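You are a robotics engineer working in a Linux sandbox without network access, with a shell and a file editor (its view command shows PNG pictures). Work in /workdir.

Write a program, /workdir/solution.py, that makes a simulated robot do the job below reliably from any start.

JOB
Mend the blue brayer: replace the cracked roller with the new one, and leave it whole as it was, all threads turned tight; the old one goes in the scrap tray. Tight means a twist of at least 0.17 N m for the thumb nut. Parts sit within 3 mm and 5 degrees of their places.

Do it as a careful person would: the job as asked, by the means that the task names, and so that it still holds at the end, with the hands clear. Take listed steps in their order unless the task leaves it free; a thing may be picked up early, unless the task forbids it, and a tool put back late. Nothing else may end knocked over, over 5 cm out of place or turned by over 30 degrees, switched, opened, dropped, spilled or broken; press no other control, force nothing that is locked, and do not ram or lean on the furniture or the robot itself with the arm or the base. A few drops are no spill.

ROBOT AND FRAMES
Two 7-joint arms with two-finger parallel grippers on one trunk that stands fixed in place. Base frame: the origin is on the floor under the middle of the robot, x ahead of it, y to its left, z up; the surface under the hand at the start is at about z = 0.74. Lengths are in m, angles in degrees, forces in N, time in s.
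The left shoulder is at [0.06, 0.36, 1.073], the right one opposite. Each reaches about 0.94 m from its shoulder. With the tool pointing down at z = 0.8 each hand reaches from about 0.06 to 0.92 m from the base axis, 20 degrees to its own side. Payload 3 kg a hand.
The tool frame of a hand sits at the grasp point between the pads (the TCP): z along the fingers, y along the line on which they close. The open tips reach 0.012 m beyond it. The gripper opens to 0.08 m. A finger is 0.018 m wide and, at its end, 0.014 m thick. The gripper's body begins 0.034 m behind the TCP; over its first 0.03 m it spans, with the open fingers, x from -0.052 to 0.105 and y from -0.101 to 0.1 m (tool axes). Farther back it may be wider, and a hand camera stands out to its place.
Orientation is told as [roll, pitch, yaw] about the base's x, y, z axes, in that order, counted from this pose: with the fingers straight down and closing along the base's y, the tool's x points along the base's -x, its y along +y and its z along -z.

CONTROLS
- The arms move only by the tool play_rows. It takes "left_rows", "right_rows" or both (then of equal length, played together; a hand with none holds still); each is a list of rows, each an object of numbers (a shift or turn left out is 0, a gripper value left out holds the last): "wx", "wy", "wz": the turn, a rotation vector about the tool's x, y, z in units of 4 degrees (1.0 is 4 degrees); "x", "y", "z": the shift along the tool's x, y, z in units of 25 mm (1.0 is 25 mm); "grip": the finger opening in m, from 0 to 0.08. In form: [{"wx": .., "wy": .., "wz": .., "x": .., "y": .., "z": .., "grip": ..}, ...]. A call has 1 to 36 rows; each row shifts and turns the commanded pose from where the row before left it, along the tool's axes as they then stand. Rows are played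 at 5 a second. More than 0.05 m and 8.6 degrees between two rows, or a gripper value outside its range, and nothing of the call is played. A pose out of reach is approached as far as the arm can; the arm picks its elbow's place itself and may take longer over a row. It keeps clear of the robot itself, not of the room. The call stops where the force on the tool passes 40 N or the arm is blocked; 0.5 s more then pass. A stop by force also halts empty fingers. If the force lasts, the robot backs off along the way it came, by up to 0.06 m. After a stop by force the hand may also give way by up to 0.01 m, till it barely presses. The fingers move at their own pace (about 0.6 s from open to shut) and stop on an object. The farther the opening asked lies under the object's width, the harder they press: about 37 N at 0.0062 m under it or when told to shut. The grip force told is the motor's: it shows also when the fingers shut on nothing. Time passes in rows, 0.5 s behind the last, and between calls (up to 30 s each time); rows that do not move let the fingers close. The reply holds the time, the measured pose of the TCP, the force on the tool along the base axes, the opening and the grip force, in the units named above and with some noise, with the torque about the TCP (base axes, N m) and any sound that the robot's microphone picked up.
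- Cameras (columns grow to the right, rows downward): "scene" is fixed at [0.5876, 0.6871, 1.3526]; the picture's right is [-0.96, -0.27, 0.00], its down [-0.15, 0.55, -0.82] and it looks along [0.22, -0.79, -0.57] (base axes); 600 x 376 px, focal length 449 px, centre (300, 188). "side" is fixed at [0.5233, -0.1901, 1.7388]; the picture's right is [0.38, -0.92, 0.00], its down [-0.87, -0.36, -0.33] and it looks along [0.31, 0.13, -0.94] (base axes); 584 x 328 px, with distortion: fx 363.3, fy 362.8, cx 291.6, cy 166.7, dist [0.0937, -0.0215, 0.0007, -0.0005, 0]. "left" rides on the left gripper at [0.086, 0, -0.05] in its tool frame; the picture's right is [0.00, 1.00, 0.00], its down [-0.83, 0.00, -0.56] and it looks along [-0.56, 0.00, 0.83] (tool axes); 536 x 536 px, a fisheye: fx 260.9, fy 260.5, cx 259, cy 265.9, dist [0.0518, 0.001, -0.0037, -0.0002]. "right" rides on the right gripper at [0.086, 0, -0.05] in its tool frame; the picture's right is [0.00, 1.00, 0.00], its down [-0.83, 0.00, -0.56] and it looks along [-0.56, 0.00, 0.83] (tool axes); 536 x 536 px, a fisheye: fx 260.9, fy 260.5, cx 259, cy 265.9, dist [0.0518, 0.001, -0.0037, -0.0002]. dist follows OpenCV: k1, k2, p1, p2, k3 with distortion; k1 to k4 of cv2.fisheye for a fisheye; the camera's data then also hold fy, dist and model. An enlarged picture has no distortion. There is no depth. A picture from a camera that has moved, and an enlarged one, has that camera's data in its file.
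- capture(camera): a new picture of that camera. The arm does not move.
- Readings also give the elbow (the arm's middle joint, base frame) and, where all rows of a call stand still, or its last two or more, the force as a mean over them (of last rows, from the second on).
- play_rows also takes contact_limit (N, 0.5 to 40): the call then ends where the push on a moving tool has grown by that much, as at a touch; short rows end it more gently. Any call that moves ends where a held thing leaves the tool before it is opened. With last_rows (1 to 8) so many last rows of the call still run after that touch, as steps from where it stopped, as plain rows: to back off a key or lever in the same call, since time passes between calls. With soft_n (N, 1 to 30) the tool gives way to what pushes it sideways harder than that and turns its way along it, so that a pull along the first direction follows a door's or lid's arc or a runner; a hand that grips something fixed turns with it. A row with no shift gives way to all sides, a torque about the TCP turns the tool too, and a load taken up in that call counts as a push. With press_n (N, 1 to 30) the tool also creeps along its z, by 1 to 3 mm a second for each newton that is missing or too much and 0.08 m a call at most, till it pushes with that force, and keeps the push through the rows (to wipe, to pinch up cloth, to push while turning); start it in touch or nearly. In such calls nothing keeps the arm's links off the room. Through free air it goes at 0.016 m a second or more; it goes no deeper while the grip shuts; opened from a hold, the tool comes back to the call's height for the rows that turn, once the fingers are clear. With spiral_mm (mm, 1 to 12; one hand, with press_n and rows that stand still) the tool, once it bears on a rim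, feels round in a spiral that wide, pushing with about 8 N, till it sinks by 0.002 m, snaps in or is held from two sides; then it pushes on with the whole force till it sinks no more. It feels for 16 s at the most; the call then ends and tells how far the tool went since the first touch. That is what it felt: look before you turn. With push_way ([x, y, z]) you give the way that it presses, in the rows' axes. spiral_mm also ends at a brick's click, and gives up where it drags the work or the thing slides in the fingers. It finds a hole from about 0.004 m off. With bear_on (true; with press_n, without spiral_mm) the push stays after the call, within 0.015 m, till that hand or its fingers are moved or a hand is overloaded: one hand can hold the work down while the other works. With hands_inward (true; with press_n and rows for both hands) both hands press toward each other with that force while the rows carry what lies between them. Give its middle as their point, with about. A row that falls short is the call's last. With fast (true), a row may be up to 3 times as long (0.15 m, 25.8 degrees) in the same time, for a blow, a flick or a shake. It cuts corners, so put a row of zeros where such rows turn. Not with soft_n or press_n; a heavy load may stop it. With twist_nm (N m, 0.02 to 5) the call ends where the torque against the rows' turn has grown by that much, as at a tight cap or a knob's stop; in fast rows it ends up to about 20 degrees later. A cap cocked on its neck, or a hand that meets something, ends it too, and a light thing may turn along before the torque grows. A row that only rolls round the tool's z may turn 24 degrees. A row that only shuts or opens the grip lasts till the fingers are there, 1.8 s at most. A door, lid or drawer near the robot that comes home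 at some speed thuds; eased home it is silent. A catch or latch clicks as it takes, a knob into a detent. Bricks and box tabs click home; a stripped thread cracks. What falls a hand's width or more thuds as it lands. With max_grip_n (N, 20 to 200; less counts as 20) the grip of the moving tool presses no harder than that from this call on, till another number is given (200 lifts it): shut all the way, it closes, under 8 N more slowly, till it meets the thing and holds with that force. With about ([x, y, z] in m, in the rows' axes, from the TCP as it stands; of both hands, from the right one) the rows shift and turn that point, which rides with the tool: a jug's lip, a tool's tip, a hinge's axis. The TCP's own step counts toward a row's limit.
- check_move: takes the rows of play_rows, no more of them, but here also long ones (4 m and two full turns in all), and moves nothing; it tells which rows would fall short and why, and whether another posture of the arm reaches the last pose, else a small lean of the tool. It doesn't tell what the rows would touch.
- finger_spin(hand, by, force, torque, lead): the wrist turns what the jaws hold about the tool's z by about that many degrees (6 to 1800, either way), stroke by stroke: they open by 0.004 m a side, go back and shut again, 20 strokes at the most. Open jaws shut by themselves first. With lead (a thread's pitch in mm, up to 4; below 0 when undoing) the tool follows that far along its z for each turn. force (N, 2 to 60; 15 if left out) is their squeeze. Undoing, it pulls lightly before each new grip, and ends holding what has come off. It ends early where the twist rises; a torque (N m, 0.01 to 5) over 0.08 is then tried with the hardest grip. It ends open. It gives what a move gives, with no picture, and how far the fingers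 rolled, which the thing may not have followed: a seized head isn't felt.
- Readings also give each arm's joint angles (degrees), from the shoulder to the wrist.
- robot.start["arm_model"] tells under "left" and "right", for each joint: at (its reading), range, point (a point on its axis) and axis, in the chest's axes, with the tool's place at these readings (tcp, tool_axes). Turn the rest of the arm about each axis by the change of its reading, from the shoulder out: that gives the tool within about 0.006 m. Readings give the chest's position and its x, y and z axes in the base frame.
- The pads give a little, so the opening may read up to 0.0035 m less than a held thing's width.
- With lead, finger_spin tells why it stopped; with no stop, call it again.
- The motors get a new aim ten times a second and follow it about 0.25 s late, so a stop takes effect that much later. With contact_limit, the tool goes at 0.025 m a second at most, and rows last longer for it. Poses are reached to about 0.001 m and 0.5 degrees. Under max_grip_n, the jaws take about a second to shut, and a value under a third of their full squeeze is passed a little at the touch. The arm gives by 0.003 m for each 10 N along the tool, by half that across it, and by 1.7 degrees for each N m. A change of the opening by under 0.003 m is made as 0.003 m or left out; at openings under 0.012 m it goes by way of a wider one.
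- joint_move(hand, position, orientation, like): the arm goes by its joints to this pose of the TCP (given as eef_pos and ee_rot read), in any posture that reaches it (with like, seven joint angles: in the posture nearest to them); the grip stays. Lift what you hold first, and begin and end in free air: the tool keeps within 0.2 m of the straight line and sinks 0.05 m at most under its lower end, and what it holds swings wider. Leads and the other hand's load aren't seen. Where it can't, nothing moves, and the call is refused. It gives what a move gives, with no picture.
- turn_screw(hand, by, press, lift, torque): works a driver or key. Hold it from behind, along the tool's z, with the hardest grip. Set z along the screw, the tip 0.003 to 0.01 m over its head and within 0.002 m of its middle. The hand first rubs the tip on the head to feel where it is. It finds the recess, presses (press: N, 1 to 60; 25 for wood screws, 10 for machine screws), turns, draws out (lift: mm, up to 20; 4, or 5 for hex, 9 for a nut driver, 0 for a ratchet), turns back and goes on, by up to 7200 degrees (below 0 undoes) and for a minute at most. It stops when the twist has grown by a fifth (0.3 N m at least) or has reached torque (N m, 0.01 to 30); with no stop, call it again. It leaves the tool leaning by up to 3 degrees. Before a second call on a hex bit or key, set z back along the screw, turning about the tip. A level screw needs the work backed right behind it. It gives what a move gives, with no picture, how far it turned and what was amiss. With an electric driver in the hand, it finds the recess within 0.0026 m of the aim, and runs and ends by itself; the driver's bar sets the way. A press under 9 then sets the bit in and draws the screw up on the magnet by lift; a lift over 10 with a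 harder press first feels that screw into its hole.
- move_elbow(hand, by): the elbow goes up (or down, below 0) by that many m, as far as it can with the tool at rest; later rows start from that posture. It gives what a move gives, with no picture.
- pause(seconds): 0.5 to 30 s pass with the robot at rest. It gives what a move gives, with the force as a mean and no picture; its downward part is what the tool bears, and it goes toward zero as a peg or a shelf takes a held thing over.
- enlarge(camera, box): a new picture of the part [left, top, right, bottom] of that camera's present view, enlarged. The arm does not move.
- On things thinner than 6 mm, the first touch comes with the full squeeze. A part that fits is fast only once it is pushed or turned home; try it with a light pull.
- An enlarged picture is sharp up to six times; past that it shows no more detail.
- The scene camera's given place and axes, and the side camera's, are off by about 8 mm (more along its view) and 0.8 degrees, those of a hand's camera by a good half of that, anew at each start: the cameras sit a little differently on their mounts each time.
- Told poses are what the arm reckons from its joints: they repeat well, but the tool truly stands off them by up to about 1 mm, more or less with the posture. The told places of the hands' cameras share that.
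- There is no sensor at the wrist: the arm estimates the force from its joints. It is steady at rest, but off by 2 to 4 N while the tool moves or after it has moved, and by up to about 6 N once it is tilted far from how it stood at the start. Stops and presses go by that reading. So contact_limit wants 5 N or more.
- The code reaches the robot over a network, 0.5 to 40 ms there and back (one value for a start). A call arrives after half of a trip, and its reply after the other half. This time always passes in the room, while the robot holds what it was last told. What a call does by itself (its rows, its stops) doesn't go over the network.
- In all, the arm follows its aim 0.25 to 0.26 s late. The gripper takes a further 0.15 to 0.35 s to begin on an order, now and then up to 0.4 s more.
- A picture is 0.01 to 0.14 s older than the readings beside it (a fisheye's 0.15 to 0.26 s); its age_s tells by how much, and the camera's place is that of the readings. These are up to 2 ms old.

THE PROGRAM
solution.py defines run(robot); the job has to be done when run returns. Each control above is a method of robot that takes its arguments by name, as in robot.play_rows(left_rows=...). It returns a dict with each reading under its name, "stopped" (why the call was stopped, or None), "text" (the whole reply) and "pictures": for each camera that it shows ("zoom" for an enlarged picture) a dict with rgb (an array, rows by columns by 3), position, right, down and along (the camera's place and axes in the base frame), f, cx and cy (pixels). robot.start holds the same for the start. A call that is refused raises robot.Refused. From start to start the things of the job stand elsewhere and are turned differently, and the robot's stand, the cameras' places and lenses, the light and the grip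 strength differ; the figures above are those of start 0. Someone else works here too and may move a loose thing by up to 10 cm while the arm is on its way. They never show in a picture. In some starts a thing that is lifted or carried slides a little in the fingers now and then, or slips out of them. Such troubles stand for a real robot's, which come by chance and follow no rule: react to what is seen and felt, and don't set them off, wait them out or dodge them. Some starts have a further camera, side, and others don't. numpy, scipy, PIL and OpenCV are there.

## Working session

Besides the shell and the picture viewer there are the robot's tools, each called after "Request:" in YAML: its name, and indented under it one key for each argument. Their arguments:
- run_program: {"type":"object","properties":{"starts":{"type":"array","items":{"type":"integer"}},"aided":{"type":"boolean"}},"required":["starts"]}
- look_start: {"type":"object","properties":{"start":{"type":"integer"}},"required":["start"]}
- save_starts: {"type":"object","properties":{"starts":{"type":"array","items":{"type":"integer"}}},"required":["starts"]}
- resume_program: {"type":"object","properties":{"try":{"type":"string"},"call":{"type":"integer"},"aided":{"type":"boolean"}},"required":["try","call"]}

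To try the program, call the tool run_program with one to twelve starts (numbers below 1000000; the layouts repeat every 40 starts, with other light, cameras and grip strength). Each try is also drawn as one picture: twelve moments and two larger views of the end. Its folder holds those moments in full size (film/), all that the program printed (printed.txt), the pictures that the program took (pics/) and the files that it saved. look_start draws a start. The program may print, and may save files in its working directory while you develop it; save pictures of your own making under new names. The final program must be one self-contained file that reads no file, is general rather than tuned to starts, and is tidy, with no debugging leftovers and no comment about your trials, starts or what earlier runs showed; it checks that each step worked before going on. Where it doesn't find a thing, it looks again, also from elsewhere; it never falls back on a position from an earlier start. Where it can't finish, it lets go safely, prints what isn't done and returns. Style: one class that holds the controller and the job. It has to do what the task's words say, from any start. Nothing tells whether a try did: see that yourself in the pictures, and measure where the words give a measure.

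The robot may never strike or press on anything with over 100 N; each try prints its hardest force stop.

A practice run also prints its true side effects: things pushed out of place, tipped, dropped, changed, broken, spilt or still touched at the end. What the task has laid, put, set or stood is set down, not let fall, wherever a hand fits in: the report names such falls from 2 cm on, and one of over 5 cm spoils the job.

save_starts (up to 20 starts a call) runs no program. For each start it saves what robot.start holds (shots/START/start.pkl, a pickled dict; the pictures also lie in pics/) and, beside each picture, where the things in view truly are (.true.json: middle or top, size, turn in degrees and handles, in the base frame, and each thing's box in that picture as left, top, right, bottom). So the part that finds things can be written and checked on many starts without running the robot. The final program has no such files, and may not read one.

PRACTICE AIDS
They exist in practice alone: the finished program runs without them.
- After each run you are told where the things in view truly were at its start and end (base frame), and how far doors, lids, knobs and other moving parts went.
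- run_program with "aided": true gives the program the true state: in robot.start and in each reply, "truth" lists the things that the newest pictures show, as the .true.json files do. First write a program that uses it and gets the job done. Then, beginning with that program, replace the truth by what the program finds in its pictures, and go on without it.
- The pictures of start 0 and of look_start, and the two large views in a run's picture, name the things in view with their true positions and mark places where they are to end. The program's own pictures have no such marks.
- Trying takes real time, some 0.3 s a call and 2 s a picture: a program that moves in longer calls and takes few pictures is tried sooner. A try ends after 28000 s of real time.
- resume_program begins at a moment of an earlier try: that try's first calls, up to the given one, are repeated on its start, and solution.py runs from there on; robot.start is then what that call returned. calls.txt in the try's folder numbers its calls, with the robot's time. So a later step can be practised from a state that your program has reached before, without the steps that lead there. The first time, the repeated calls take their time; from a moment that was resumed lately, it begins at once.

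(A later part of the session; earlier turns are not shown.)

```bash
cd /workdir/src; cat main.py
```

```text
from find import *
from parts import *
from plan import *


class Mender:
    """Drives both arms through the job and keeps track of where everything is."""

    def __init__(self, robot):
        self.robot, self.readings = robot, dict(robot.start)
        self.lens, self.eye = {}, {}
        self.correction = {hand: np.eye(4) for hand in SIDE}        # how each hand's camera truly sits on its mount
        self.table = {"front": 0.45, "right": -0.6}
        self.board, self.tray, self.cradle = fixtures()
        self.brayer, self.keeper = brayer(), keeper()
        self.old, self.new = roller("cracked roller", 0.2), roller("new roller", 0.55)
        self.nuts = [nut("near thumb nut", -0.05, 5), nut("far thumb nut", 0.05, 55)]
        self.parts = [self.old, self.new, self.keeper, *self.nuts]
        self.things = [self.board, self.tray, self.brayer, *self.parts, self.cradle]
        for part in (self.old, self.keeper, *self.nuts):
            self.mount(part, True)
        self.load = self.carrier = self.grasp = None                # what is carried, by which hand, its place in it
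        self.steadied = False                                       # the left hand holds the brayer's handle
        self.home = self.bench = None                               # where the brayer was found, where it is mended
        self.sides = itertools.cycle((40, -30, 100))                # the hand's turn for each further look at a place

    # ------------------------------------------------------------ readings and motion

    def call(self, control, **arguments):
        reply = getattr(self.robot, control)(**arguments)
        self.readings.update(reply)
        if self.load:
            self.load.place = self.tool(self.carrier) @ self.grasp
        return reply

    def tool(self, hand):
        turned = Rotation.from_euler("xyz", self.readings[hand + "_ee_rot"], degrees=True)
        return pose(self.readings[hand + "_eef_pos"], turned.as_matrix() @ DOWN)

    def gap(self, hand):
        return self.readings[hand + "_finger_gap"]

    def play(self, hand, rows, **options):
        """Plays the rows and tells why they were stopped, if they were. A steadying hand gets rows that stand still."""
        for first in range(0, len(rows), 36):
            some = rows[first:first + 36]
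            still = {"left_rows": [{}] * len(some)} if self.steadied else {}
            reply = self.call("play_rows", **{**still, hand + "_rows": some}, **options)
            if reply["stopped"] or "out of reach" in reply["text"]:
                return reply["stopped"] or "out of reach"
        return None

    def glide(self, hand, goals, step, **options):
        """Goes in straight lines through the goals."""
        path = [self.tool(hand)]
        for goal in goals:
            path += line(hand, path[-1], goal, step)
        return self.play(hand, [row(a, b) for a, b in zip(path, path[1:])], **options)

    def steer(self, hand, goal):
        """Makes a short move as exactly as the arm can."""
        for _ in range(3):
            shift, angle = apart(self.tool(hand), goal)
            if (shift < 0.0004 and angle < 0.3) or self.glide(hand, [goal], 0.008):
                break

    def ease(self, hand, goal):
        """Goes slowly to the goal or till something bears; tells how far short it ended."""
        for _ in range(2):
            way = line(hand, self.tool(hand), goal, 0.0017)
            stopped = self.glide(hand, way[-4:], 0.004, contact_limit=9)
            short = apart(self.tool(hand), goal)[0]
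            if not stopped or short < 0.0025 or self.slipped():
                break
        return short

    def set_jaws(self, hand, opening):
        if abs(self.gap(hand) - opening) > 0.0025:
            self.play(hand, [{"grip": opening}])

    def risk(self, item, corners):
        """How much of the way through these points leads a nut over things or near the table's edge, in m."""
        track = np.concatenate([np.linspace(a, b, int(math.dist(a, b) / 0.002)) for a, b in zip(corners, corners[1:])])
        spots = np.c_[track, np.full(len(track), TABLE + 0.028)]
        room = np.min([distance(body.solids, carry(inverse(at), spots)) for body, at in self.obstacles(item)], axis=0)
        edge = (track - (self.table["front"], self.table["right"])).min(1)
        return 0.002 * np.sum((room < 0.018) + np.clip((0.06 - edge) / 0.01, 0, 6) + 0.15)

    def detour(self, hand, goal):
        """The stops on the way to the goal. A nut is kept over bare table, where it is easily picked up should it fall."""
        start = self.tool(hand)
        if not self.load or self.load.part is not NUT or apart(start, goal)[0] < 0.05:
            return [goal]
        turns = [pose(carry(turn("z", yaw), (0.045, 0, 0))) @ end for end in (start, goal) for yaw in range(0, 360, 15)]
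        turns = [tool for tool in turns if reaches(hand, tool)
                 and (not self.steadied or arms_apart({"left": self.tool("left"), "right": tool}, 0))]
        return min([[goal], *([tool, goal] for tool in turns)],
                   key=lambda stops: self.risk(self.load, [(tool @ self.grasp)[:2, 3] for tool in (start, *stops)]))

    def route(self, hand, goal):
        """Tool poses that lead to the goal, no higher than is needed to clear what lies on the way."""
        others = self.obstacles(self.load) + hand_bodies(self.tool(OTHER[hand]), self.gap(OTHER[hand]))
        path = [self.tool(hand)]
        for stop in self.detour(hand, goal):
            path += line(hand, path[-1], stop, 0.015 if self.load else 0.04)
        if self.load:
            path[1:-1] = [raised(tool, min(path[0][2, 3], goal[2, 3]) - tool[2, 3]) for tool in path[1:-1]]
        levels = []
        for tool in path:
            for lift in np.arange(0, 0.25, 0.004):
                bodies = hand_bodies(raised(tool, lift), self.gap(hand))
                if self.load:
                    bodies.append((self.load.bulk, raised(tool, lift) @ self.grasp))
                if lowest(bodies) > 0.009 and least_gap(bodies, others) > (0.007 if self.load else 0.012):
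                    break
            else:
                raise RuntimeError(f"the {hand} hand finds no free way")
            levels.append(tool[2, 3] + lift)
        path = [raised(tool, level - tool[2, 3]) for tool, level in zip(path, maximum_filter1d(levels, 3))]
        return [*path, goal]

    def follow(self, hand, goal):
        """Moves one hand through free air. False if its load slips out."""
        for _ in range(3):
            if apart(self.tool(hand), goal)[0] < 0.004 and apart(self.tool(hand), goal)[1] < 2:
                return True
            stopped = self.glide(hand, self.route(hand, goal), 0.016 if self.load else 0.048)
            if self.slipped():
                return False
            if stopped:
                self.glide(hand, [raised(self.tool(hand), 0.02)], 0.01)
        if apart(self.tool(hand), goal)[0] > 0.004:
            raise RuntimeError(f"the {hand} hand is held up on its way")
        return True

    def swivel(self, hand):
        return abs(self.readings[hand + "_joint angles"][2])

    def rest(self, hand):
        """Takes a hand out of the way and sets its elbow upright, which strays as the arm moves about."""
        self.follow(hand, REST[hand])
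        if self.swivel(hand) > 15:
            self.call("joint_move", hand=hand, position=REST[hand][:3, 3].tolist(), orientation=[0, 0, 0], like=POSTURE)

    def travel(self, hand, goal):
        """Moves one hand with the other out of the way. False if its load slips out."""
        if not self.load and not self.steadied:
            self.rest(OTHER[hand])
        if not self.load and self.swivel(hand) > 50:
            self.rest(hand)
        return self.follow(hand, goal)

    def slipped(self):
        return bool(self.load) and self.gap(self.carrier) < self.load.width - 0.005

    def free_hands(self):
        return [self.carrier] if self.load else ["right"] if self.steadied else ["right", "left"]

    def nearest_hand(self, point):
        return min(self.free_hands(), key=lambda hand: math.dist(SHOULDER[hand], point))

    # ------------------------------------------------------------ seeing

    def as_view(self, hand, picture):
        camera = pose(picture["position"], np.c_[picture["right"], picture["down"], picture["along"]])
        fingers = [(HAND_SOLIDS + jaws(round(1000 * self.gap(h))).solids, self.tool(h)) for h in SIDE]
        return SimpleNamespace(lens=picture, rgb=picture["rgb"], image=edge_image(picture["rgb"]),
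                               camera=camera @ self.correction[hand], fingers=fingers, screens=fingers)

    def capture(self, hand):
        self.call("pause", seconds=0.5)
        view = self.as_view(hand, self.call("capture", camera=hand)["pictures"][hand])
        self.lens[hand] = view.lens
        self.eye[hand] = inverse(self.tool(hand)) @ view.camera
        return view

    def look(self, hand, points):
        """Enlarged pictures of these points: several, where they spread too wide for one."""
        self.call("pause", seconds=0.5)
        size = self.lens[hand]["rgb"].shape[0] - 1
        pixels = project(self.lens[hand], carry(inverse(self.tool(hand) @ self.eye[hand]), points))
        groups, views = [np.clip(pixels, 0, size)], []
        while groups:
            group = groups.pop()
            middle, spread = (group.min(0) + group.max(0)) / 2, np.ptp(group, axis=0)
            if spread.max() > 240:
                beyond = group[:, spread.argmax()] > middle[spread.argmax()]
                groups += [group[beyond], group[~beyond]]
                continue
            half = max(spread.max() / 2 + 25, 50)
            middle = np.clip(middle, half, size - half)
            corners = [int(v) for v in (*(middle - half), *(middle + half))]
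            views.append(self.as_view(hand, self.call("enlarge", camera=hand, box=corners)["pictures"]["zoom"]))
        return views

    def screen(self, views, item):
        """Notes in the views what may hide the item."""
        for view in views:
            view.screens = view.fingers + [(body.solids, at) for body, at in self.obstacles(item)]

    def match(self, views, item, slack, pivot=None):
        """Corrects the item's place from the views; tells whether they show it."""
        self.screen(views, item)
        place, share = fit(views, item.part, item.place, slack, pivot)
        if share < 0.62:
            place, share = max((place, share), fit(views, item.part, item.place, 2.5 * np.array(slack), pivot),
                               key=lambda result: result[1])
        if share > 0.45:
            item.place = place
        return share > 0.45

    def settled(self, item, place, eye):
        """The place moved along the line of sight till the item rests on something; None if nothing is near enough."""
        ray, others = (place[:3, 3] - eye) / math.dist(place[:3, 3], eye), self.obstacles(item, self.board)
        for depth in np.arange(0.016, -0.016, -0.001):
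            body = [(item.bulk, pose(depth * ray) @ place)]
            if lowest(body) > -0.0005 and least_gap(body, others) > -0.001:
                return body[0][1] if min(lowest(body), least_gap(body, others)) < 0.003 else None
        return None

    def best_lie(self, views, item, place):
        """How a fallen part lies near this place, and the share of its outline that the views bear out."""
        self.screen(views, item)
        eye, middle = views[0].camera[:3, 3], item.part.bounds.mid

        def refit(at, slack):
            at = self.settled(item, at, eye)
            if at is None:
                return None, 0.0
            return fit(views, item.part, at, slack, pose(carry(at, middle)) @ turn("z", yaw_of(at @ turn("z", 90)) - 90))

        centre = pose(carry(place, middle)) @ turn("z", yaw_of(place))
        lies = [place] + [centre @ turn("xyz", (roll, pitch, yaw)) @ pose(-middle) for yaw, roll, pitch in item.lies]
        rough = [(*refit(lie, 1.5 * np.array(item.fallen_slack)), 0.04 / (1 + n)) for n, lie in enumerate(lies)]
        rough = sorted(rough, key=lambda r: -r[1] - r[2])[:4]
        fine = [(*refit(at, item.fallen_slack), bonus) for at, share, bonus in rough if share]
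        for at, share, _ in sorted(fine, key=lambda r: -r[1] - r[2]):
            if share and self.settled(item, at, eye) is not None:
                return self.settled(item, at, eye), share
        return None, 0.0

    def observe(self, hand, item):
        views = self.look(hand, carry(item.place, item.part.points))
        if not item.fallen:
            return self.match(views, item, item.slack)
        place, share = self.best_lie(views, item, item.place)
        if share > 0.5:
            item.place = place
        return share > 0.5

    def in_range(self, view, item):
        """The cells of the plan view in which the item is sought."""
        eye = view.camera[:3, 3]
        where = np.all((GROUND[..., :2] > (self.table["front"], self.table["right"] - 0.1)) & (GROUND[..., :2] < (1.08, 0.55)), axis=-1)
        return where & (np.linalg.norm(GROUND - eye, axis=-1) < 2 * (eye[2] - TABLE)) if item.fallen else where

    def candidates(self, view, plan, item, level=0.0, roll=0, pitch=0):
        """Scored places where one picture may show the item, lying so high over the table and so tilted."""
        eye = view.camera[:3, 3]
        lifted = GROUND + (eye - GROUND) * (level + 0.007) / (eye[2] - TABLE)
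        clear = minimum_filter(in_picture(view, lifted.reshape(-1, 3)).reshape(plan.seen.shape), 3)
        where = maximum_filter(clear, 15) & self.in_range(view, item)
        if level:
            tops = [distance(body.solids, carry(inverse(at), GROUND + (0, 0, level))) for body, at in self.obstacles(item)]
            where &= np.min(tops, axis=0) < 0.07
        step = math.degrees(0.0055 / item.part.bounds.half.max())
        yaws = np.arange(-50, 50, step) if item is self.board else np.arange(0, item.period, step)
        return search(plan, clear, item, where, yaws, raised(item.rest, level) @ turn("xy", (roll, pitch)))

    def stray_brass(self, view, plan, item):
        """Scored places for a nut on the lines of sight to brass that no known thing accounts for."""
        known = [(FERRULE, self.brayer.place), *((other.bulk.solids, other.place) for other in (self.tray, self.board))]
        known += [(NUT.solids, self.seat_of(other) if other.mounted else other.place) for other in self.nuts if other is not item]
        free = in_picture(view, GROUND.reshape(-1, 3), view.fingers + known).reshape(plan.seen.shape)
        plan.brass &= minimum_filter(free, 5) & self.in_range(view, item)
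        eye, (blobs, count) = view.camera[:3, 3], label(maximum_filter(plan.brass, 3))
        blobs = [GROUND[plan.brass & (blobs == n + 1)] for n in range(count)]
        return [(min(len(blob), 30) / 30, pose(eye + (blob.mean(0) - eye) * (1 - (level + 0.008) / (eye[2] - TABLE)) - (0, 0, 0.008)))
< truncated lines 279-733 >
...f.take(item, spot.way) and self.lay(spot.place):
                return
        raise RuntimeError(f"the {item.name} would not be set aside")

    def goal_of(self, item):
        """Where an item is to end; None stands for a part's seat in the brayer."""
        return self.scrap_place() if item is self.old else self.home if item is self.brayer else None

    def delivered(self, item):
        goal = self.goal_of(item)
        if goal is None or self.load or item.mounted:
            return goal is None and item.mounted
        if item is self.old:
            return np.all(np.abs(offset(goal, item.place)[:3]) < (0.07, 0.045, 0.008))
        return np.all(np.array(apart(goal, item.place)) < (0.015, 8))

    def bring(self, item):
        """Takes the item to its goal, by way of a free spot if no one grip suits both ends."""
        for _ in range(2 * TRIES):
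            if self.delivered(item):
                return
            goal = self.goal_of(item)
            if goal is None:
                self.steady_brayer()
            elif item.mounted:
                self.bench_brayer()
            ends = self.ways(item, goal, plain_ways(SIDE, item.grips) if self.load else None)
            if not ends:
                raise RuntimeError(f"no hand can put the {item.name} where it belongs")
            starts = self.held_ways(goal) if self.load else self.ways(item, item.place, ends)
            if not starts and not self.ways(item, item.place):
                self.release_brayer()
            if not starts:
                self.set_aside(item, ends)
            elif self.load or self.take(item, starts[0]):
                self.insert() if goal is None else self.scrap() if item is self.old else self.lay(goal)
        raise RuntimeError(f"the {item.name} would not go where it belongs")

    # ------------------------------------------------------------ work on the brayer

    def sight_seat(self, part, views):
        """Corrects the brayer's place from views of the part's seat."""
        return self.match(views, self.brayer, (1.5, 1.5, 0, 0, 0, 0.5), self.brayer.place @ part.seat)

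    def seat_points(self, part):
        around = part.part.bounds.half + (0.012, 0.012, 0)
        return carry(self.brayer.place @ part.seat, part.part.bounds.mid + around * CORNERS)

    def insert(self):
        """Lowers the load into its seat: a roller into its slots, the keeper or a nut onto the studs."""
        part = self.load

        def over(height):
            return raised(self.seat_of(part), height) @ inverse(self.grasp)

        def height():
            return part.place[2, 3] - self.seat_of(part)[2, 3]

        if not self.travel("right", over(part.hovers[0])):
            return self.retrieve()
        for attempt in range(4):
            for hover in part.hovers:
                self.steer("right", over(hover))
                if self.slipped():
                    return self.retrieve()
                self.sight_seat(part, self.regard_load(self.seat_points(part)))
                self.steer("right", over(hover))
            if part.part is not NUT:
                self.ease("right", over(-0.001))
            if part.part is not ROLLER and height() > part.sunk + 0.005 * (part.part is KEEPER):
                self.call("play_rows", right_rows=[{}] * 2, press_n=5, spiral_mm=3 + attempt / 2)
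            if self.slipped():
                return self.retrieve()
            if height() < part.sunk:
                break
            self.glide("right", [raised(self.tool("right"), part.hovers[0] - height())], 0.006)
        else:
            raise RuntimeError(f"the {part.name} does not go into its seat")
        if part.part is NUT:
            return self.screw_down(part)
        self.back_out("right", part.opening)
        self.mount(part, True)
        if not self.seated("right", part):
            part.fallen = True
            self.find(part)

    def seated(self, hand, part):
        """Looks whether a mounted part sits as it should; if not, it counts as loose again."""
        views = self.look(hand, self.seat_points(part))
        self.sight_seat(part, views)
        self.mount(part, False)
        if self.match(views, part, (1, 1, 1.5, 1, 1, 1)) and self.in_seat(part):
            self.mount(part, True)
        return part.mounted

    def roll_to(self, yaw, step=24):
        """Rows that roll the upright right hand to this yaw in the brayer's axes."""
        return rolls(yaw_of(self.brayer.place) + yaw - lean_and_yaw("right", self.tool("right"))[1], step)

    def open_round(self, part, yaw):
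        """Rows that open the right hand, centre it on a nut and roll it to this yaw."""
        tool = self.tool("right")
        centred = upright(raised(self.seat_of(part), NUT_LEVEL)[:3, 3], lean_and_yaw("right", tool)[1])
        path = [tool] + line("right", tool, centred, 0.008)
        return [{"grip": NUT_OPENING}, *map(row, path, path[1:]), *self.roll_to(yaw), {}]

    def regrip(self, part, yaw, *more):
        """Grips a nut anew at this yaw, or as near to it as the arm gets. False if the nut is not felt."""
        self.renew_hold(part)
        if self.play("right", [*self.open_round(part, yaw), {"grip": 0}, *more]):
            self.play("right", [{"grip": 0}])
        return abs(self.gap("right") - part.width) < 0.004

    def nut_rise(self, part):
        """How high a nut stands over its seat, as it looks from between the open fingers; None if it is not there."""
        rise = part.place[2, 3] - self.seat_of(part)[2, 3]
        for yaw in (90, 60, 120):
            self.play("right", self.open_round(part, yaw))
            views = self.look("right", self.seat_points(part))
            self.sight_seat(part, views)
            part.place = raised(self.seat_of(part), rise)
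            if self.match(views, part, (0.3, 0.3, 2, 0, 0, 0)):
                return part.place[2, 3] - self.seat_of(part)[2, 3]
        self.back_out("right", NUT_OPENING)
        self.find(part)
        return None

    def reach_nut(self, part):
        """Steadies the brayer and brings the open fingers round a nut on its stud."""
        self.mount(part, True)
        self.steady_brayer()
        on_nut = part.seat @ upright((0, 0, NUT_LEVEL), 90)
        for _ in range(TRIES):
            tool = self.approach("right", self.brayer.place @ on_nut, NUT_OPENING, self.brayer)
            if tool is not None:
                self.steer("right", backed(tool, HOVER))
                if self.ease("right", tool) < 0.003:
                    return self.mount(part, False)
                self.back_out("right", NUT_OPENING)
        raise RuntimeError(f"the fingers do not get round the {part.name}")

    def renew_hold(self, part):
        """Grips the handle anew once it has crept in the fingers; failing that, both hands begin afresh."""
        hold = self.brayer.place @ HOLD
        if self.gap("left") < HANDLE_WIDTH - 0.0015 or self.tool("left")[2, 3] > hold[2, 3] + 0.0045:
            self.steadied = False
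            self.set_jaws("left", 0.05)
            self.steadied = self.close_on("left", hold, HANDLE_WIDTH, 0.05)
        if not self.steadied:
            self.back_out("right", NUT_OPENING)
            self.reach_nut(part)

    def turn_up(self, part, strokes):
        for _ in range(strokes):
            if self.regrip(part, part.first_yaw):
                self.play("right", self.roll_to(part.first_yaw + STROKE))

    def unscrew(self, part):
        """Turns a nut off its stud and ends holding it."""
        self.reach_nut(part)
        for strokes in (0, 3, STROKES_TO_FREE - 1, 4, 4, 4, 6):
            self.turn_up(part, strokes)
            rise = self.nut_rise(part)
            if rise is None:
                return
            if not strokes:
                part.tight_rise = rise
            elif rise - part.tight_rise > FREE_RISE - 0.001 and self.lift_off(part):
                return
        raise RuntimeError(f"the {part.name} does not come off")

    def lift_off(self, part):
        """Lifts a nut a little, and looks whether the brayer stays behind."""
        self.play("right", [{"grip": 0}])
        down = self.tool("right")
        self.load, self.carrier = part, "right"
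        self.grasp = inverse(down) @ raised(self.seat_of(part), FREE_RISE)
        if self.ease("right", raised(down, 0.008)) < 0.003 and not self.slipped():
            views = self.look("right", self.seat_points(part))
            self.screen(views, self.brayer)
            seat = self.brayer.place @ part.seat
            flat_share = fit(views, self.brayer.part, self.brayer.place, (1, 1, 0, 0, 0, 0.5), seat)[1]
            if flat_share > fit(views, self.brayer.part, raised(self.brayer.place, 0.007), (1, 1, 1, 1, 1, 0.5), seat)[1]:
                return True
        self.ease("right", down)
        self.load = None
        return False

    def turn_down(self, part, step, twist):
        """Makes up to six strokes; tells whether two in a row met this twist soon after their start."""
        resisted = 0
        for _ in range(6):
            if not self.regrip(part, part.first_yaw + STROKE, *[{"z": 0.028}] * (step > 10)):
                return False
            start = self.tool("right")
            stopped = self.play("right", self.roll_to(part.first_yaw, step), twist_nm=twist) or ""
            resisted = resisted + 1 if "torque" in stopped and apart(start, self.tool("right"))[1] < STROKE / 2 else 0
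            if resisted == 2:
                return True
        return False

    def screw_down(self, part):
        """Turns a nut that sits on its stud's tip till it is tight."""
        self.play("right", [{"z": 0.028}, *self.roll_to(part.first_yaw, 16)])
        self.load = None
        tight, down, twist = False, False, 0.25
        for _ in range(10):
            rise = self.nut_rise(part)
            if rise is None:
                return
            rise -= part.tight_rise
            if tight and rise < 0.0015:
                self.back_out("right", NUT_OPENING)
                self.mount(part, True)
                return
            if tight:           # it binds before it is down, so its thread is begun again
                self.turn_up(part, 4)
            if down:            # a weak grip slips on the nut before the twist gets higher
                twist = 0.2
            down = rise < 0.0008
            tight = self.turn_down(part, 24 if rise > 0.003 else 8, twist)
        raise RuntimeError(f"the {part.name} does not get tight")

    # ------------------------------------------------------------ the job

    def look_round(self):
        self.survey([self.board], lookouts=OUTLOOKS)
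        self.find(self.brayer)
        self.calibrate_surely("left")
        self.find(self.tray, ["left", "right"])
        self.calibrate_surely("right")
        self.brayer.slack = LYING
        self.travel("right", OUTLOOKS["right"][0])
        self.survey([self.board], lookouts=OUTLOOKS)
        self.survey([self.new, self.cradle])
        if self.new.place is None:
            self.find(self.new)

    def ready(self, part):
        """Whether a loose part lies out of the way of the work, and so that the right hand can fetch it."""
        body = [(part.bulk, part.place)]
        return (least_gap(body, self.work_space(self.bench)) > 0.005 and part.place[1, 3] < self.bench[1, 3] - 0.03
                and not toppled(part, part.place) and not (part.fallen and least_gap(body, self.obstacles(part)) < 0.005)
                and bool(self.ways(part, part.place, seat_ways(part))))

    def bench_brayer(self):
        """Brings the brayer, and the loose parts that go into it, to where the work can be done."""
        for _ in range(TRIES):
            self.bench = self.choose_bench()
            for part in sorted(self.spare_parts(), key=lambda part: not part.fallen):
                if not self.ready(part):
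                    self.set_aside(part, seat_ways(part))
            if self.bench is self.brayer.place:
                return
            ways = self.ways(self.brayer, self.brayer.place, self.ways(self.brayer, self.bench))
            if ways and self.take(self.brayer, ways[0]):
                self.lay(self.bench)
        raise RuntimeError("the brayer cannot be placed for the work")

    def steady_brayer(self):
        for _ in range(TRIES):
            if self.steadied:
                return
            self.bench_brayer()
            tool = self.approach("left", self.bench @ HOLD, 0.05, self.brayer, self.bench @ HOLD_LOOK)
            self.steadied = tool is not None and self.close_on("left", tool, HANDLE_WIDTH, 0.05)
        raise RuntimeError("the brayer cannot be held for the work")

    def release_brayer(self):
        if self.steadied:
            self.rest("right")
            self.steadied = False
            self.back_out("left", 0.05)

    def open_brayer(self):
        for part in self.nuts:
            self.unscrew(part)
            self.set_aside(part, seat_ways(part))
        self.steady_brayer()
        self.set_aside(self.keeper, seat_ways(self.keeper))
        self.release_brayer()

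    def scrap_old_roller(self):
        self.bring(self.old)

    def close_brayer(self):
        for part in (self.new, self.keeper, *self.nuts):
            self.bring(part)
        self.release_brayer()

    def put_brayer_back(self):
        if self.home is not None:
            self.bring(self.brayer)

    def withdraw(self):
        """Sets down whatever is held, lets go and takes both hands away."""
        if self.load:
            hand, item = self.carrier, self.load
            self.ease(hand, raised(self.tool(hand), -lowest([(item.bulk, item.place)])))
            self.back_out(hand, item.opening)
        elif self.steadied:
            self.back_out("right", max(self.gap("right"), NUT_OPENING))
        if self.steadied:
            self.steadied = False
            self.back_out("left", 0.05)
        for hand in ("right", "left"):
            self.follow(hand, REST[hand])

    def run(self):
        steps = [(self.look_round, "find the things"), (self.open_brayer, "take the thumb nuts and the keeper plate off"),
                 (self.scrap_old_roller, "put the cracked roller in the scrap tray"),
                 (self.close_brayer, "fit the new roller, the keeper plate and the thumb nuts"),
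                 (self.put_brayer_back, "put the brayer back")]
        try:
            while steps:
                steps[0][0]()
                steps.pop(0)
            print("The brayer is mended and the cracked roller lies in the scrap tray.")
        except (RuntimeError, self.robot.Refused) as trouble:
            print(f"Stopped: {trouble}. Not done: {'; '.join(name for _, name in steps)}.")
        try:
            self.withdraw()
        except (RuntimeError, self.robot.Refused) as trouble:
            print(f"The hands are not fully withdrawn: {trouble}.")


def run(robot):
    Mender(robot).run()
```

```bash
cd /workdir/src; sed -n 276,520p main.py
```

```text
        eye, (blobs, count) = view.camera[:3, 3], label(maximum_filter(plan.brass, 3))
        blobs = [GROUND[plan.brass & (blobs == n + 1)] for n in range(count)]
        return [(min(len(blob), 30) / 30, pose(eye + (blob.mean(0) - eye) * (1 - (level + 0.008) / (eye[2] - TABLE)) - (0, 0, 0.008)))
                for blob in blobs if len(blob) > 5 for level in (0, 0.022, 0.044, 0.066)]

    def spot(self, hand, view, plan, item):
        """Searches one picture for the item, and confirms the find in enlarged ones."""
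        self.screen([view], item)
        if item.fallen:
            return self.spot_fallen(hand, view, plan, item)
        finds = [(score, *fit([view], item.part, place, 1.5 * np.array(item.slack)))
                 for score, place in self.candidates(view, plan, item) if score > (0.9 if len(item.patches) else 0.2)]
        for _, item.place, share in sorted(finds, key=lambda find: -find[0] - 2 * find[2])[:3]:
            if share > 0.5 if item is self.board else self.observe(hand, item):
                return True
        item.place = None
        return False

    def spot_fallen(self, hand, view, plan, item):
        """Searches one picture for a part that may lie on other things and any way up, first near where it was lost."""
        eye, tried, best = view.camera[:3, 3], [], 0.55
        finds = self.stray_brass(view, plan, item) if item.part is NUT else [
            find for perch in item.perches for find in self.candidates(view, plan, item, *perch) if find[0] > 0.6]
        for _, place in sorted(finds, key=lambda find: 2 * math.dist(find[1][:2, 3], item.lost[:2]) - find[0]):
            place = self.settled(item, place, eye)
            if (place is not None and len(tried) < 4 and right_colour(view, plan, item, place)
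                    and all(apart(place, other)[0] > 0.008 or apart(place, other)[1] > 20 for other in tried)):
                tried.append(place)
                place, share = self.best_lie(self.look(hand, carry(place, 1.2 * item.part.points)), item, place)
                if share > best and right_colour(view, plan, item, place):
                    item.place, best = place, share
        return item.place is not None

    def measure_table(self, plan):
        """Finds the table's near edge and its right one, or how far the picture shows that it goes."""
        top = minimum_filter(plan.seen & (plan.light > -0.55), 3)
        ahead = np.abs(GROUND[0, :, 1] - plan.camera[1, 3]) < 0.15
        self.table["front"] = np.median(GROUND[top[:, ahead].argmax(0), 0, 0])
        beside = np.abs(GROUND[:, 0, 0] - self.table["front"] - 0.15) < 0.1
        self.table["right"] = np.median(GROUND[0, top[beside].argmax(1), 1])

    def scan(self, hand, items, measuring=False):
        """Searches what the hand's camera shows for the items."""
        view = self.capture(hand)
        plan = plan_view(view)
        if measuring:
            self.measure_table(plan)
        found = [item for item in items if self.spot(hand, view, plan, item)]
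        for item in found[:-1]:         # what was found later may hide a part of these
            self.observe(hand, item)

    def survey(self, items, hands=None, lookouts=LOOKOUTS):
        """Looks for the items from one lookout after another till all are found."""
        for item in items:
            item.place = None
        for index in range(len(lookouts["right"])):
            for hand in hands or self.free_hands():
                missing = [item for item in items if item.place is None]
                lookout = lookouts[hand][index]
                if missing and self.hand_room(hand, lookout, 0.08) > 0.03:
                    self.travel(hand, lookout)
                    self.scan(hand, missing, measuring=lookout is LOOKOUTS["right"][0])

    def find(self, item, hands=None):
        """Looks for the item from all lookouts; a part that is not found upright on the table counts as fallen."""
        if item.place is not None:
            item.lost = item.place[:3, 3]
        if not item.fallen:
            self.survey([item], hands)
            item.fallen = item.place is None and bool(item.lies)
        if item.fallen:
            self.find_fallen(item)
        if item.place is None:
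            raise RuntimeError(f"the {item.name} is nowhere to be seen")
        if item.fallen and item.part is not NUT and self.in_seat(item):
            self.mount(item, True)

    def find_fallen(self, item):
        """Looks round where the part was lost, each time from another side first, and then from all lookouts."""
        self.release_brayer()
        item.place, hand = None, self.nearest_hand(item.lost)
        self.set_jaws(hand, 0.08)
        for turned in itertools.islice(self.sides, 2):
            if self.go_over(hand, np.r_[item.lost[:2], TABLE + 0.04], turned):
                self.scan(hand, [item])
            if item.place is not None:
                return
        self.survey([item])

    def confirm(self, hand, item):
        """Looks whether the item is where it should be; if not, it is found anew."""
        if self.observe(hand, item):
            return True
        self.find(item)
        return False

    def go_over(self, hand, point, turned):
        """Takes the hand as near as it gets to a pose over the point, turned so far from its wrist's middle."""
        above = point + (0, 0, 0.11)
        for back in np.arange(0, 0.4, 0.01):
            tool = upright(above + back * (SHOULDER[hand] - above), middle_yaw(hand, above) + turned)
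            if reaches(hand, tool) and self.hand_room(hand, tool, self.gap(hand)) > 0.02:
                return self.travel(hand, tool)
        return False

    def look_closely(self, item):
        """Measures an item's place anew from close by."""
        hand = self.nearest_hand(item.place[:3, 3])
        if self.go_over(hand, item.place[:3, 3], next(self.sides)):
            self.confirm(hand, item)

    def calibrate(self, hand):
        """Finds how the hand's camera sits on its mount, by looking at the brayer from three sides."""
        item, sides = self.brayer, []
        item.place = flat(*item.place[:2, 3], yaw_of(item.place))
        for turned in (-80, 0, 80):
            if self.go_over(hand, carry(item.place, (0, -0.02, 0)), turned):
                if hand not in self.lens:
                    self.capture(hand)
                sides.append(self.look(hand, carry(item.place, item.part.points)))
                self.screen(sides[-1], item)
        for slack in ((7, 7, 5, 1, 1, 3), (2, 2, 2, 0.7, 0.7, 1)):
            seen = [(views, *fit(views, item.part, item.place, slack)) for views in sides]
            seen = [(views, place) for views, place, share in seen if share > 0.45]
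            if len(seen) < 2:
                return False
            place, correction = agree(seen, item.part, item.place, self.correction[hand])
            for view in (view for views in sides for view in views):
                view.camera = view.camera @ correction
            item.place, self.correction[hand] = place, self.correction[hand] @ correction
            self.eye[hand] = self.eye[hand] @ correction
        return len(seen) == len(sides)

    def calibrate_surely(self, hand):
        for _ in range(3):
            if self.calibrate(hand):
                return
            self.find(self.brayer)
        raise RuntimeError(f"the {hand} camera does not show the brayer clearly")

    # ------------------------------------------------------------ planning

    def mount(self, part, mounted):
        """Counts a part as one with the brayer, or as a thing of its own."""
        part.mounted, part.fallen = mounted, False
        part.place = None if mounted else self.brayer.place @ part.seat
        solids = FRAME + [solid for p in self.parts if p.mounted for solid in shifted(p.part.solids, p.seat)]
        self.brayer.part, self.brayer.bulk = shape(solids), shape(solids + HANDLE, pitch=0.006)
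        self.brayer.grips = WHOLE_GRIPS if all(p.mounted for p in self.nuts) else OPENED_GRIPS

    def obstacles(self, *ignored):
        return [(item.bulk, item.place) for item in self.things
                if item.place is not None and all(item is not other for other in ignored)]

    def hand_room(self, hand, tool, opening, *ignored):
        """The room that a hand has in this pose. The other hand counts where it will stay."""
        bodies = hand_bodies(tool, opening)
        if lowest(bodies) < 0.002 or self.steadied and not arms_apart({"left": self.tool("left"), "right": tool}, -0.016):
            return 0
        other = hand_bodies(self.tool("left"), self.gap("left")) if self.steadied else []
        return least_gap(bodies, self.obstacles(*ignored) + other)

    def table_room(self, item, place):
        """How far the item would lie from the table's edges."""
        return (carry(place, item.bulk.points)[:, :2] - (self.table["front"], self.table["right"])).min()

    def ways(self, item, place, among=None, opening=None, spins=None):
        """The hands and grips that suit the item at this place (None: in its seat), each with its best tool pose.

        among narrows the choice to the hands and grips of other ways, whose costs then add. The cheapest comes first.
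        """
        among = plain_ways(self.free_hands(), item.grips) if among is None else among
        spins, ignored, opening = spins or item.spins, [item], item.opening if opening is None else opening
        if place is None:
            place, spins, ignored = self.seat_of(item), [np.eye(4)], [item, self.brayer]
            among = [way for way in among if any(way.grip is g for g in item.grips[:item.seat_grips])]
        found = []
        for way in among:
            tools = [place @ spin @ way.grip for spin in spins]
            choices = [way._replace(cost=way.cost + awkwardness(way.hand, tool), tool=tool) for tool in tools]
            best = way._replace(cost=np.inf)
            for choice in sorted(choices, key=by_cost):
                stops = (choice.tool, backed(choice.tool, HOVER))
                if choice.cost < best.cost and all(reaches(way.hand, stop) for stop in stops):
                    room = min(gap_between(HAND, choice.tool, item.bulk, place),
                               *(self.hand_room(way.hand, stop, opening, *ignored) for stop in stops))
                    if room > item.room:
                        best = min(best, choice._replace(cost=choice.cost + 60 * max(0.012 - room, 0)), key=by_cost)
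            if best.cost < np.inf:
                found.append(best)
        return sorted(found, key=by_cost)

    def seat_of(self, part):
        return self.brayer.place @ part.seat @ part.seat_spin

    def in_seat(self, part):
        return any(np.all(np.array(apart(self.brayer.place @ part.seat, part.place @ spin)) < (0.003, 4)) for spin in part.spins)

    def scrap_place(self):
        return self.tray.place @ raised(self.old.rest, 0.004)

    def work_poses(self, bench):
        """The hands' poses, with their openings, that mending takes when the brayer stands at this place."""
        poses = [("left", bench @ HOLD, 0.05)]
        poses += [("right", bench @ p.seat @ p.seat_spin @ p.grips[0], p.opening) for p in (self.old, self.keeper)]
        return poses + [("right", bench @ part.seat @ upright((0, 0, NUT_LEVEL), part.first_yaw + turned), NUT_OPENING)
                        for part in self.nuts for turned in (0, STROKE / 2, STROKE)]

    def work_space(self, bench):
        return [(self.brayer.bulk, bench)] + [body for _, tool, opening in self.work_poses(bench)
                                              for body in hand_bodies(tool, opening)]

    def good_bench(self, bench, *ignored, spare=0.0):
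        """Whether both arms can do their work with the brayer at this place."""
        others = self.obstacles(self.brayer, *ignored) + [(self.old.bulk, self.scrap_place())]
        poses = self.work_poses(bench)
        return (abs(yaw_of(bench)) < 36 and self.table_room(self.brayer, bench) > 0.008 + spare
                and all(reaches(hand, tool, 0.006 + spare) for hand, tool, _ in poses) and reaches("left", bench @ HOLD_LOOK, spare)
                and all(arms_apart({"left": poses[0][1], "right": tool}, spare) for _, tool, _ in poses[1:])
                and least_gap(self.work_space(bench), others) > 0.004 + 1.5 * spare)

    def spare_parts(self):
        return [part for part in self.parts if not part.mounted and part is not self.old]

    def choose_bench(self):
        """The nearest good place for the brayer, if need be one that loose parts have to leave."""
        here = self.brayer.place
        if self.good_bench(here, spare=0.002 if self.bench is None else -0.001):
            return here
        benches = [flat(x, y, yaw) for x in np.arange(self.table["front"] + 0.08, 0.8, 0.01)
                   for y in np.arange(-0.26, 0.16, 0.01) for yaw in range(-25, 26, 5)]
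        benches.sort(key=lambda bench: math.dist(here[:2, 3], bench[:2, 3]) + abs(yaw_of(bench)) / 2000)
        starts, loose = self.ways(self.brayer, here), self.spare_parts()
        for ignored, spare in (([], 0.006), (loose, 0.006), (loose, 0.002), (loose, 0)):
            for bench in benches:
                if self.good_bench(bench, *ignored, spare=spare) and (ignored or self.ways(self.brayer, bench, starts)):
                    return bench
        raise RuntimeError("there is no room to mend the brayer")

    def free_spot(self, item, starts, ends):
        """A place on the table where one of the ways in starts can lay the item and one in ends can fetch it.

        It is near, roomy, easily reached and, for a part that goes into the brayer, if possible to the right of that.
        The way that lays the item is given with it.
        """
```

```bash
cd /workdir/src; sed -n 520,736p main.py
```

```text
        """
        here = (item.place if item.place is not None else self.seat_of(item))[:2, 3]
        shoulders = [SHOULDER[hand][:2] for hand in (starts[0].hand, ends[0].hand)]
        busy = [] if item is self.old or item is self.brayer else self.work_space(self.bench)
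        spots = [(0.3 * math.dist(here, (x, y)) + sum(2 * max(math.dist(s, (x, y)) - 0.7, 0) for s in shoulders)
                  + (5 if busy and y > self.bench[1, 3] - 0.05 else 0), x, y)
                 for x in np.arange(self.table["front"] + 0.03, 0.9, 0.02)
                 for y in np.arange(self.table["right"] + 0.03, 0.25, 0.02)]
        others, options = self.obstacles(item), []
        for (cost, x, y), yaw in itertools.product(sorted(spots), range(0, min(item.period, 180), 30)):
            if options and (cost > min(options, key=by_cost).cost - 0.1 or len(options) > 50):
                break
            place = flat(x, y, yaw) @ item.rest
            body = [(item.bulk, place)]
            room = min(self.table_room(item, place) - 0.005, least_gap(body, others), least_gap(body, busy))
            laid = self.ways(item, place, starts) if room > 0.007 else []
            fetched = self.ways(item, place, ends) if laid else []
            if fetched:
                way = next(way for way in starts if way.hand == laid[0].hand and way.grip is laid[0].grip)
                cost += laid[0].cost + fetched[0].cost + 10 * (0.04 - room) + 100 * max(0.013 - room, 0)
                if item.part is NUT:
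                    cost += 3 * self.risk(item, [self.seat_of(item)[:2, 3], place[:2, 3]])
                options.append(SimpleNamespace(cost=cost, place=place, way=way))
        if not options:
            raise RuntimeError(f"there is no room to lay the {item.name} down")
        return min(options, key=by_cost)

    # ------------------------------------------------------------ handling

    def close_on(self, hand, tool, width, opening):
        """Goes in from the last look and grips; backs out again if what it meets is not what was seen."""
        self.steer(hand, backed(tool, HOVER))
        if self.ease(hand, tool) < 0.003:
            self.play(hand, [{"grip": 0}])
            if abs(self.gap(hand) - width) < 0.004:
                return True
        self.back_out(hand, opening)
        return False

    def back_out(self, hand, opening):
        self.load = None
        self.set_jaws(hand, opening)
        self.glide(hand, [backed(self.tool(hand), HOVER)], 0.012)

    def approach(self, hand, tool, opening, item, lookout=None):
        """Goes near a grip for a last look, and gives the corrected grip; None if that is to be planned again."""
        before = item.place
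        self.set_jaws(hand, opening)
        self.travel(hand, backed(tool, HOVER) if lookout is None else lookout)
        if not self.confirm(hand, item):
            return None
        if self.cradle.place is not None and gap_between(item.bulk, item.place, CRADLE, self.cradle.place) < 0.02:
            self.observe(hand, self.cradle)
        shift, angle = apart(before, item.place)
        tool = item.place @ inverse(before) @ tool
        fits = reaches(hand, tool, -0.005) and self.hand_room(hand, tool, opening, item) > item.room - 0.0005
        return tool if fits and shift < 0.012 and angle < 8 else None

    def take(self, item, way):
        """Grips the item. False if that is to be planned again."""
        tool = self.approach(way.hand, way.tool, item.opening, self.brayer if item.mounted else item)
        if tool is None:
            return False
        if not self.close_on(way.hand, tool, item.width, item.opening):
            item.room += 0.001
            return False
        if item.mounted:
            self.mount(item, False)
        if item is self.brayer and self.home is None:
            self.home = item.place
        self.load, self.carrier, self.grasp, item.fallen = item, way.hand, inverse(way.grip), False
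        return True

    def regard_load(self, *more):
        """Measures how the load sits in the fingers. The pictures, which also show the further points, are given back."""
        hand, item = self.carrier, self.load
        views = self.look(hand, np.concatenate([carry(item.place, item.part.points), *more]))
        if self.match(views, item, (2, 1, 2, 1, 4, 1), self.tool(hand)):
            self.grasp = inverse(self.tool(hand)) @ item.place
        return views

    def retrieve(self):
        """Finds what has slipped out of the fingers."""
        hand, item = self.carrier, self.load
        self.back_out(hand, item.opening)
        item.fallen = bool(item.lies)
        self.find(item)
        return False

    def held_ways(self, place):
        """The way, if there is one, in which the load can be laid at this place as it is held."""
        return self.ways(self.load, place, [Way(self.carrier, inverse(self.grasp), 0)])

    def lay(self, place):
        """Sets the load down at this place, lets go and looks where it lies. False if it slips out before."""
        hand, item, ways = self.carrier, self.load, self.held_ways(place)
        if not ways:
            return False
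        aim = ways[0].tool @ self.grasp
        if not self.travel(hand, raised(ways[0].tool, 0.012)):
            return self.retrieve()
        self.regard_load()
        if self.hand_room(hand, aim @ inverse(self.grasp), item.width, item) <= 0:     # it has turned in the fingers
            aim = ways[0].tool @ self.grasp
            aim = raised(aim, lowest([(item.bulk, place)]) - lowest([(item.bulk, aim)]))
        self.steer(hand, raised(aim, 0.01) @ inverse(self.grasp))
        self.ease(hand, raised(aim, -0.0015) @ inverse(self.grasp))
        self.back_out(hand, item.opening)
        item.place, item.fallen = place, toppled(item, place)
        self.confirm(hand, item)
        return True

    def scrap(self):
        """Lays the load in the tray, after a last look at that."""
        if not self.travel(self.carrier, raised(self.held_ways(self.scrap_place())[0].tool, HOVER)):
            return self.retrieve()
        return self.confirm(self.carrier, self.tray) and self.lay(self.scrap_place())

    def shift_room(self, item, way, opening, shift):
        """The least room that an item and the hand on it have while they slide and turn (x, y, yaw) on the table."""
        room = 0.04
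        for part in (1, 0.5, 0.75, 0.25):
            motion = sliding(way.tool, part * np.array(shift))
            if room > 0 and reaches(way.hand, motion @ way.tool):
                room = min(room, least_gap([(item.bulk, raised(motion @ item.place, 0.004))], self.obstacles(item)),
                           self.hand_room(way.hand, motion @ way.tool, opening, item),
                           self.table_room(item, motion @ item.place) - 0.01)
            else:
                return 0
        return room

    def shift_plans(self, item, grips, opening, shifts):
        """Those of the shifts that one of the grips can make; the cheapest bring the item to where it can be gripped."""
        plans = []
        for way in self.ways(item, item.place, plain_ways(self.free_hands(), grips), opening):
            for shift in map(np.array, shifts):
                room, place = self.shift_room(item, way, opening, shift), sliding(way.tool, shift) @ item.place
                after = self.ways(item, place) if room > 0.002 else []
                gain = math.dist(SHOULDER[way.hand], item.place[:3, 3]) - math.dist(SHOULDER[way.hand], place[:3, 3])
                if after or room > 0.002 and gain > 0.01:
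                    cost = after[0].cost + 3 * math.hypot(*shift[:2]) + abs(shift[2]) / 300 if after else 10 - 20 * gain
                    plans.append(SimpleNamespace(cost=cost + 60 * max(0.008 - room, 0), way=way, opening=opening, shift=shift))
        return plans

    def roll(self, item, hand, tool, shift):
        """Rolls a roller under the shut fingertips, which go twice as far as it does."""
        start, end = (backed(sliding(tool, times * shift) @ tool, 0.008) for times in (-0.5, 1.5))
        path = [start] + line(hand, start, end, 0.003)
        self.glide(hand, [backed(start, HOVER - 0.008), start], 0.012)
        self.call("play_rows", **{hand + "_rows": [{}] * 8 + list(map(row, path, path[1:]))}, press_n=6)
        item.place = sliding(tool, shift) @ item.place
        self.back_out(hand, 0)

    def drag(self, item, hand, tool, shift):
        """Draws a roller along the table by its axle's end."""
        if self.close_on(hand, tool, 0.006, AXLE_OPENING):
            self.ease(hand, sliding(tool, shift) @ tool)
            item.place = self.tool(hand) @ inverse(tool) @ item.place
            self.back_out(hand, AXLE_OPENING)

    def shift_roller(self, item):
        """Moves a roller that lies too far off for a proper grip, or too near to something. False if it cannot."""
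        across = [(*(length * item.place[:2, 1]), 0) for length in (0.018, -0.018, 0.027, -0.027)]
        nearer = list(itertools.product(np.arange(-0.08, 0.001, 0.02), np.arange(-0.06, 0.061, 0.02), range(-45, 46, 15)))
        plans = self.shift_plans(item, ON_ROLLER, 0, across)
        if all(plan.cost > 5 for plan in plans):
            plans += self.shift_plans(item, AXLE_GRIPS, AXLE_OPENING, nearer)
        plan = min(plans, key=by_cost, default=None)
        tool = plan and self.approach(plan.way.hand, plan.way.tool, plan.opening, item)
        if tool is not None:
            (self.drag if plan.opening else self.roll)(item, plan.way.hand, tool, plan.shift)
            self.confirm(plan.way.hand, item)
        return plan is not None

    def tip_up(self, item):
        """Takes a fallen nut to a free spot and lays it as near upright as the hand can lean. False if no grip suits it."""
        grips = [(grasp, 8 * max(0.9 - righted(item, grasp)[2, 2], 0) + 0.003 / bite) for grasp, bite in head_grips(item.place)]
        ways = [Way(hand, *costed) for hand in self.free_hands() for costed in grips]
        for way in self.ways(item, item.place, ways, spins=[np.eye(4)])[:10]:
            upright_ways = plain_ways([way.hand], item.grips)
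            spot = self.free_spot(item, upright_ways, upright_ways).place
            places = [spot @ turn("z", yaw) @ righted(item, way.grip) for yaw in range(0, 360, 30)]
            laid = [(end.cost, place) for place in places for end in self.ways(item, place, [way])]
            if laid:
                if self.take(item, way):
                    self.lay(min(laid, key=operator.itemgetter(0))[1])
                return True
        return False

    def make_room(self, item, looked):
        """Where no grip suits an item, it is shifted or looked at anew; after that, the brayer is taken from beside it."""
        if item.part is ROLLER and self.shift_roller(item):
            return
        if looked and item is not self.brayer and not item.mounted and item.place[2, 3] < TABLE + 0.028 and gap_between(
                item.bulk, item.place, self.brayer.bulk, self.brayer.place) < 0.025:
            self.release_brayer()
            self.set_aside(self.brayer, plain_ways(SIDE, self.brayer.grips))
        self.look_closely(item)

    def set_aside(self, item, ends):
        """Lays the item on a free spot from which one of the given ways can fetch it."""
        for attempt in range(2 * TRIES):
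            if self.load:
                if self.lay(self.free_spot(item, [Way(self.carrier, inverse(self.grasp), 0)], ends).place):
                    return
                continue
            starts = [] if toppled(item, item.place) else self.ways(item, item.place)
            if not starts:
                if not (item.part is NUT and self.tip_up(item)):
                    self.make_room(item, looked=attempt > 0)
                continue
            starts = [way for way in starts if way.hand == ends[0].hand] or starts
            spot = self.free_spot(item, starts[:6], ends[:6])
            if self.take(item, spot.way) and self.lay(spot.place):
                return
        raise RuntimeError(f"the {item.name} would not be set aside")
```

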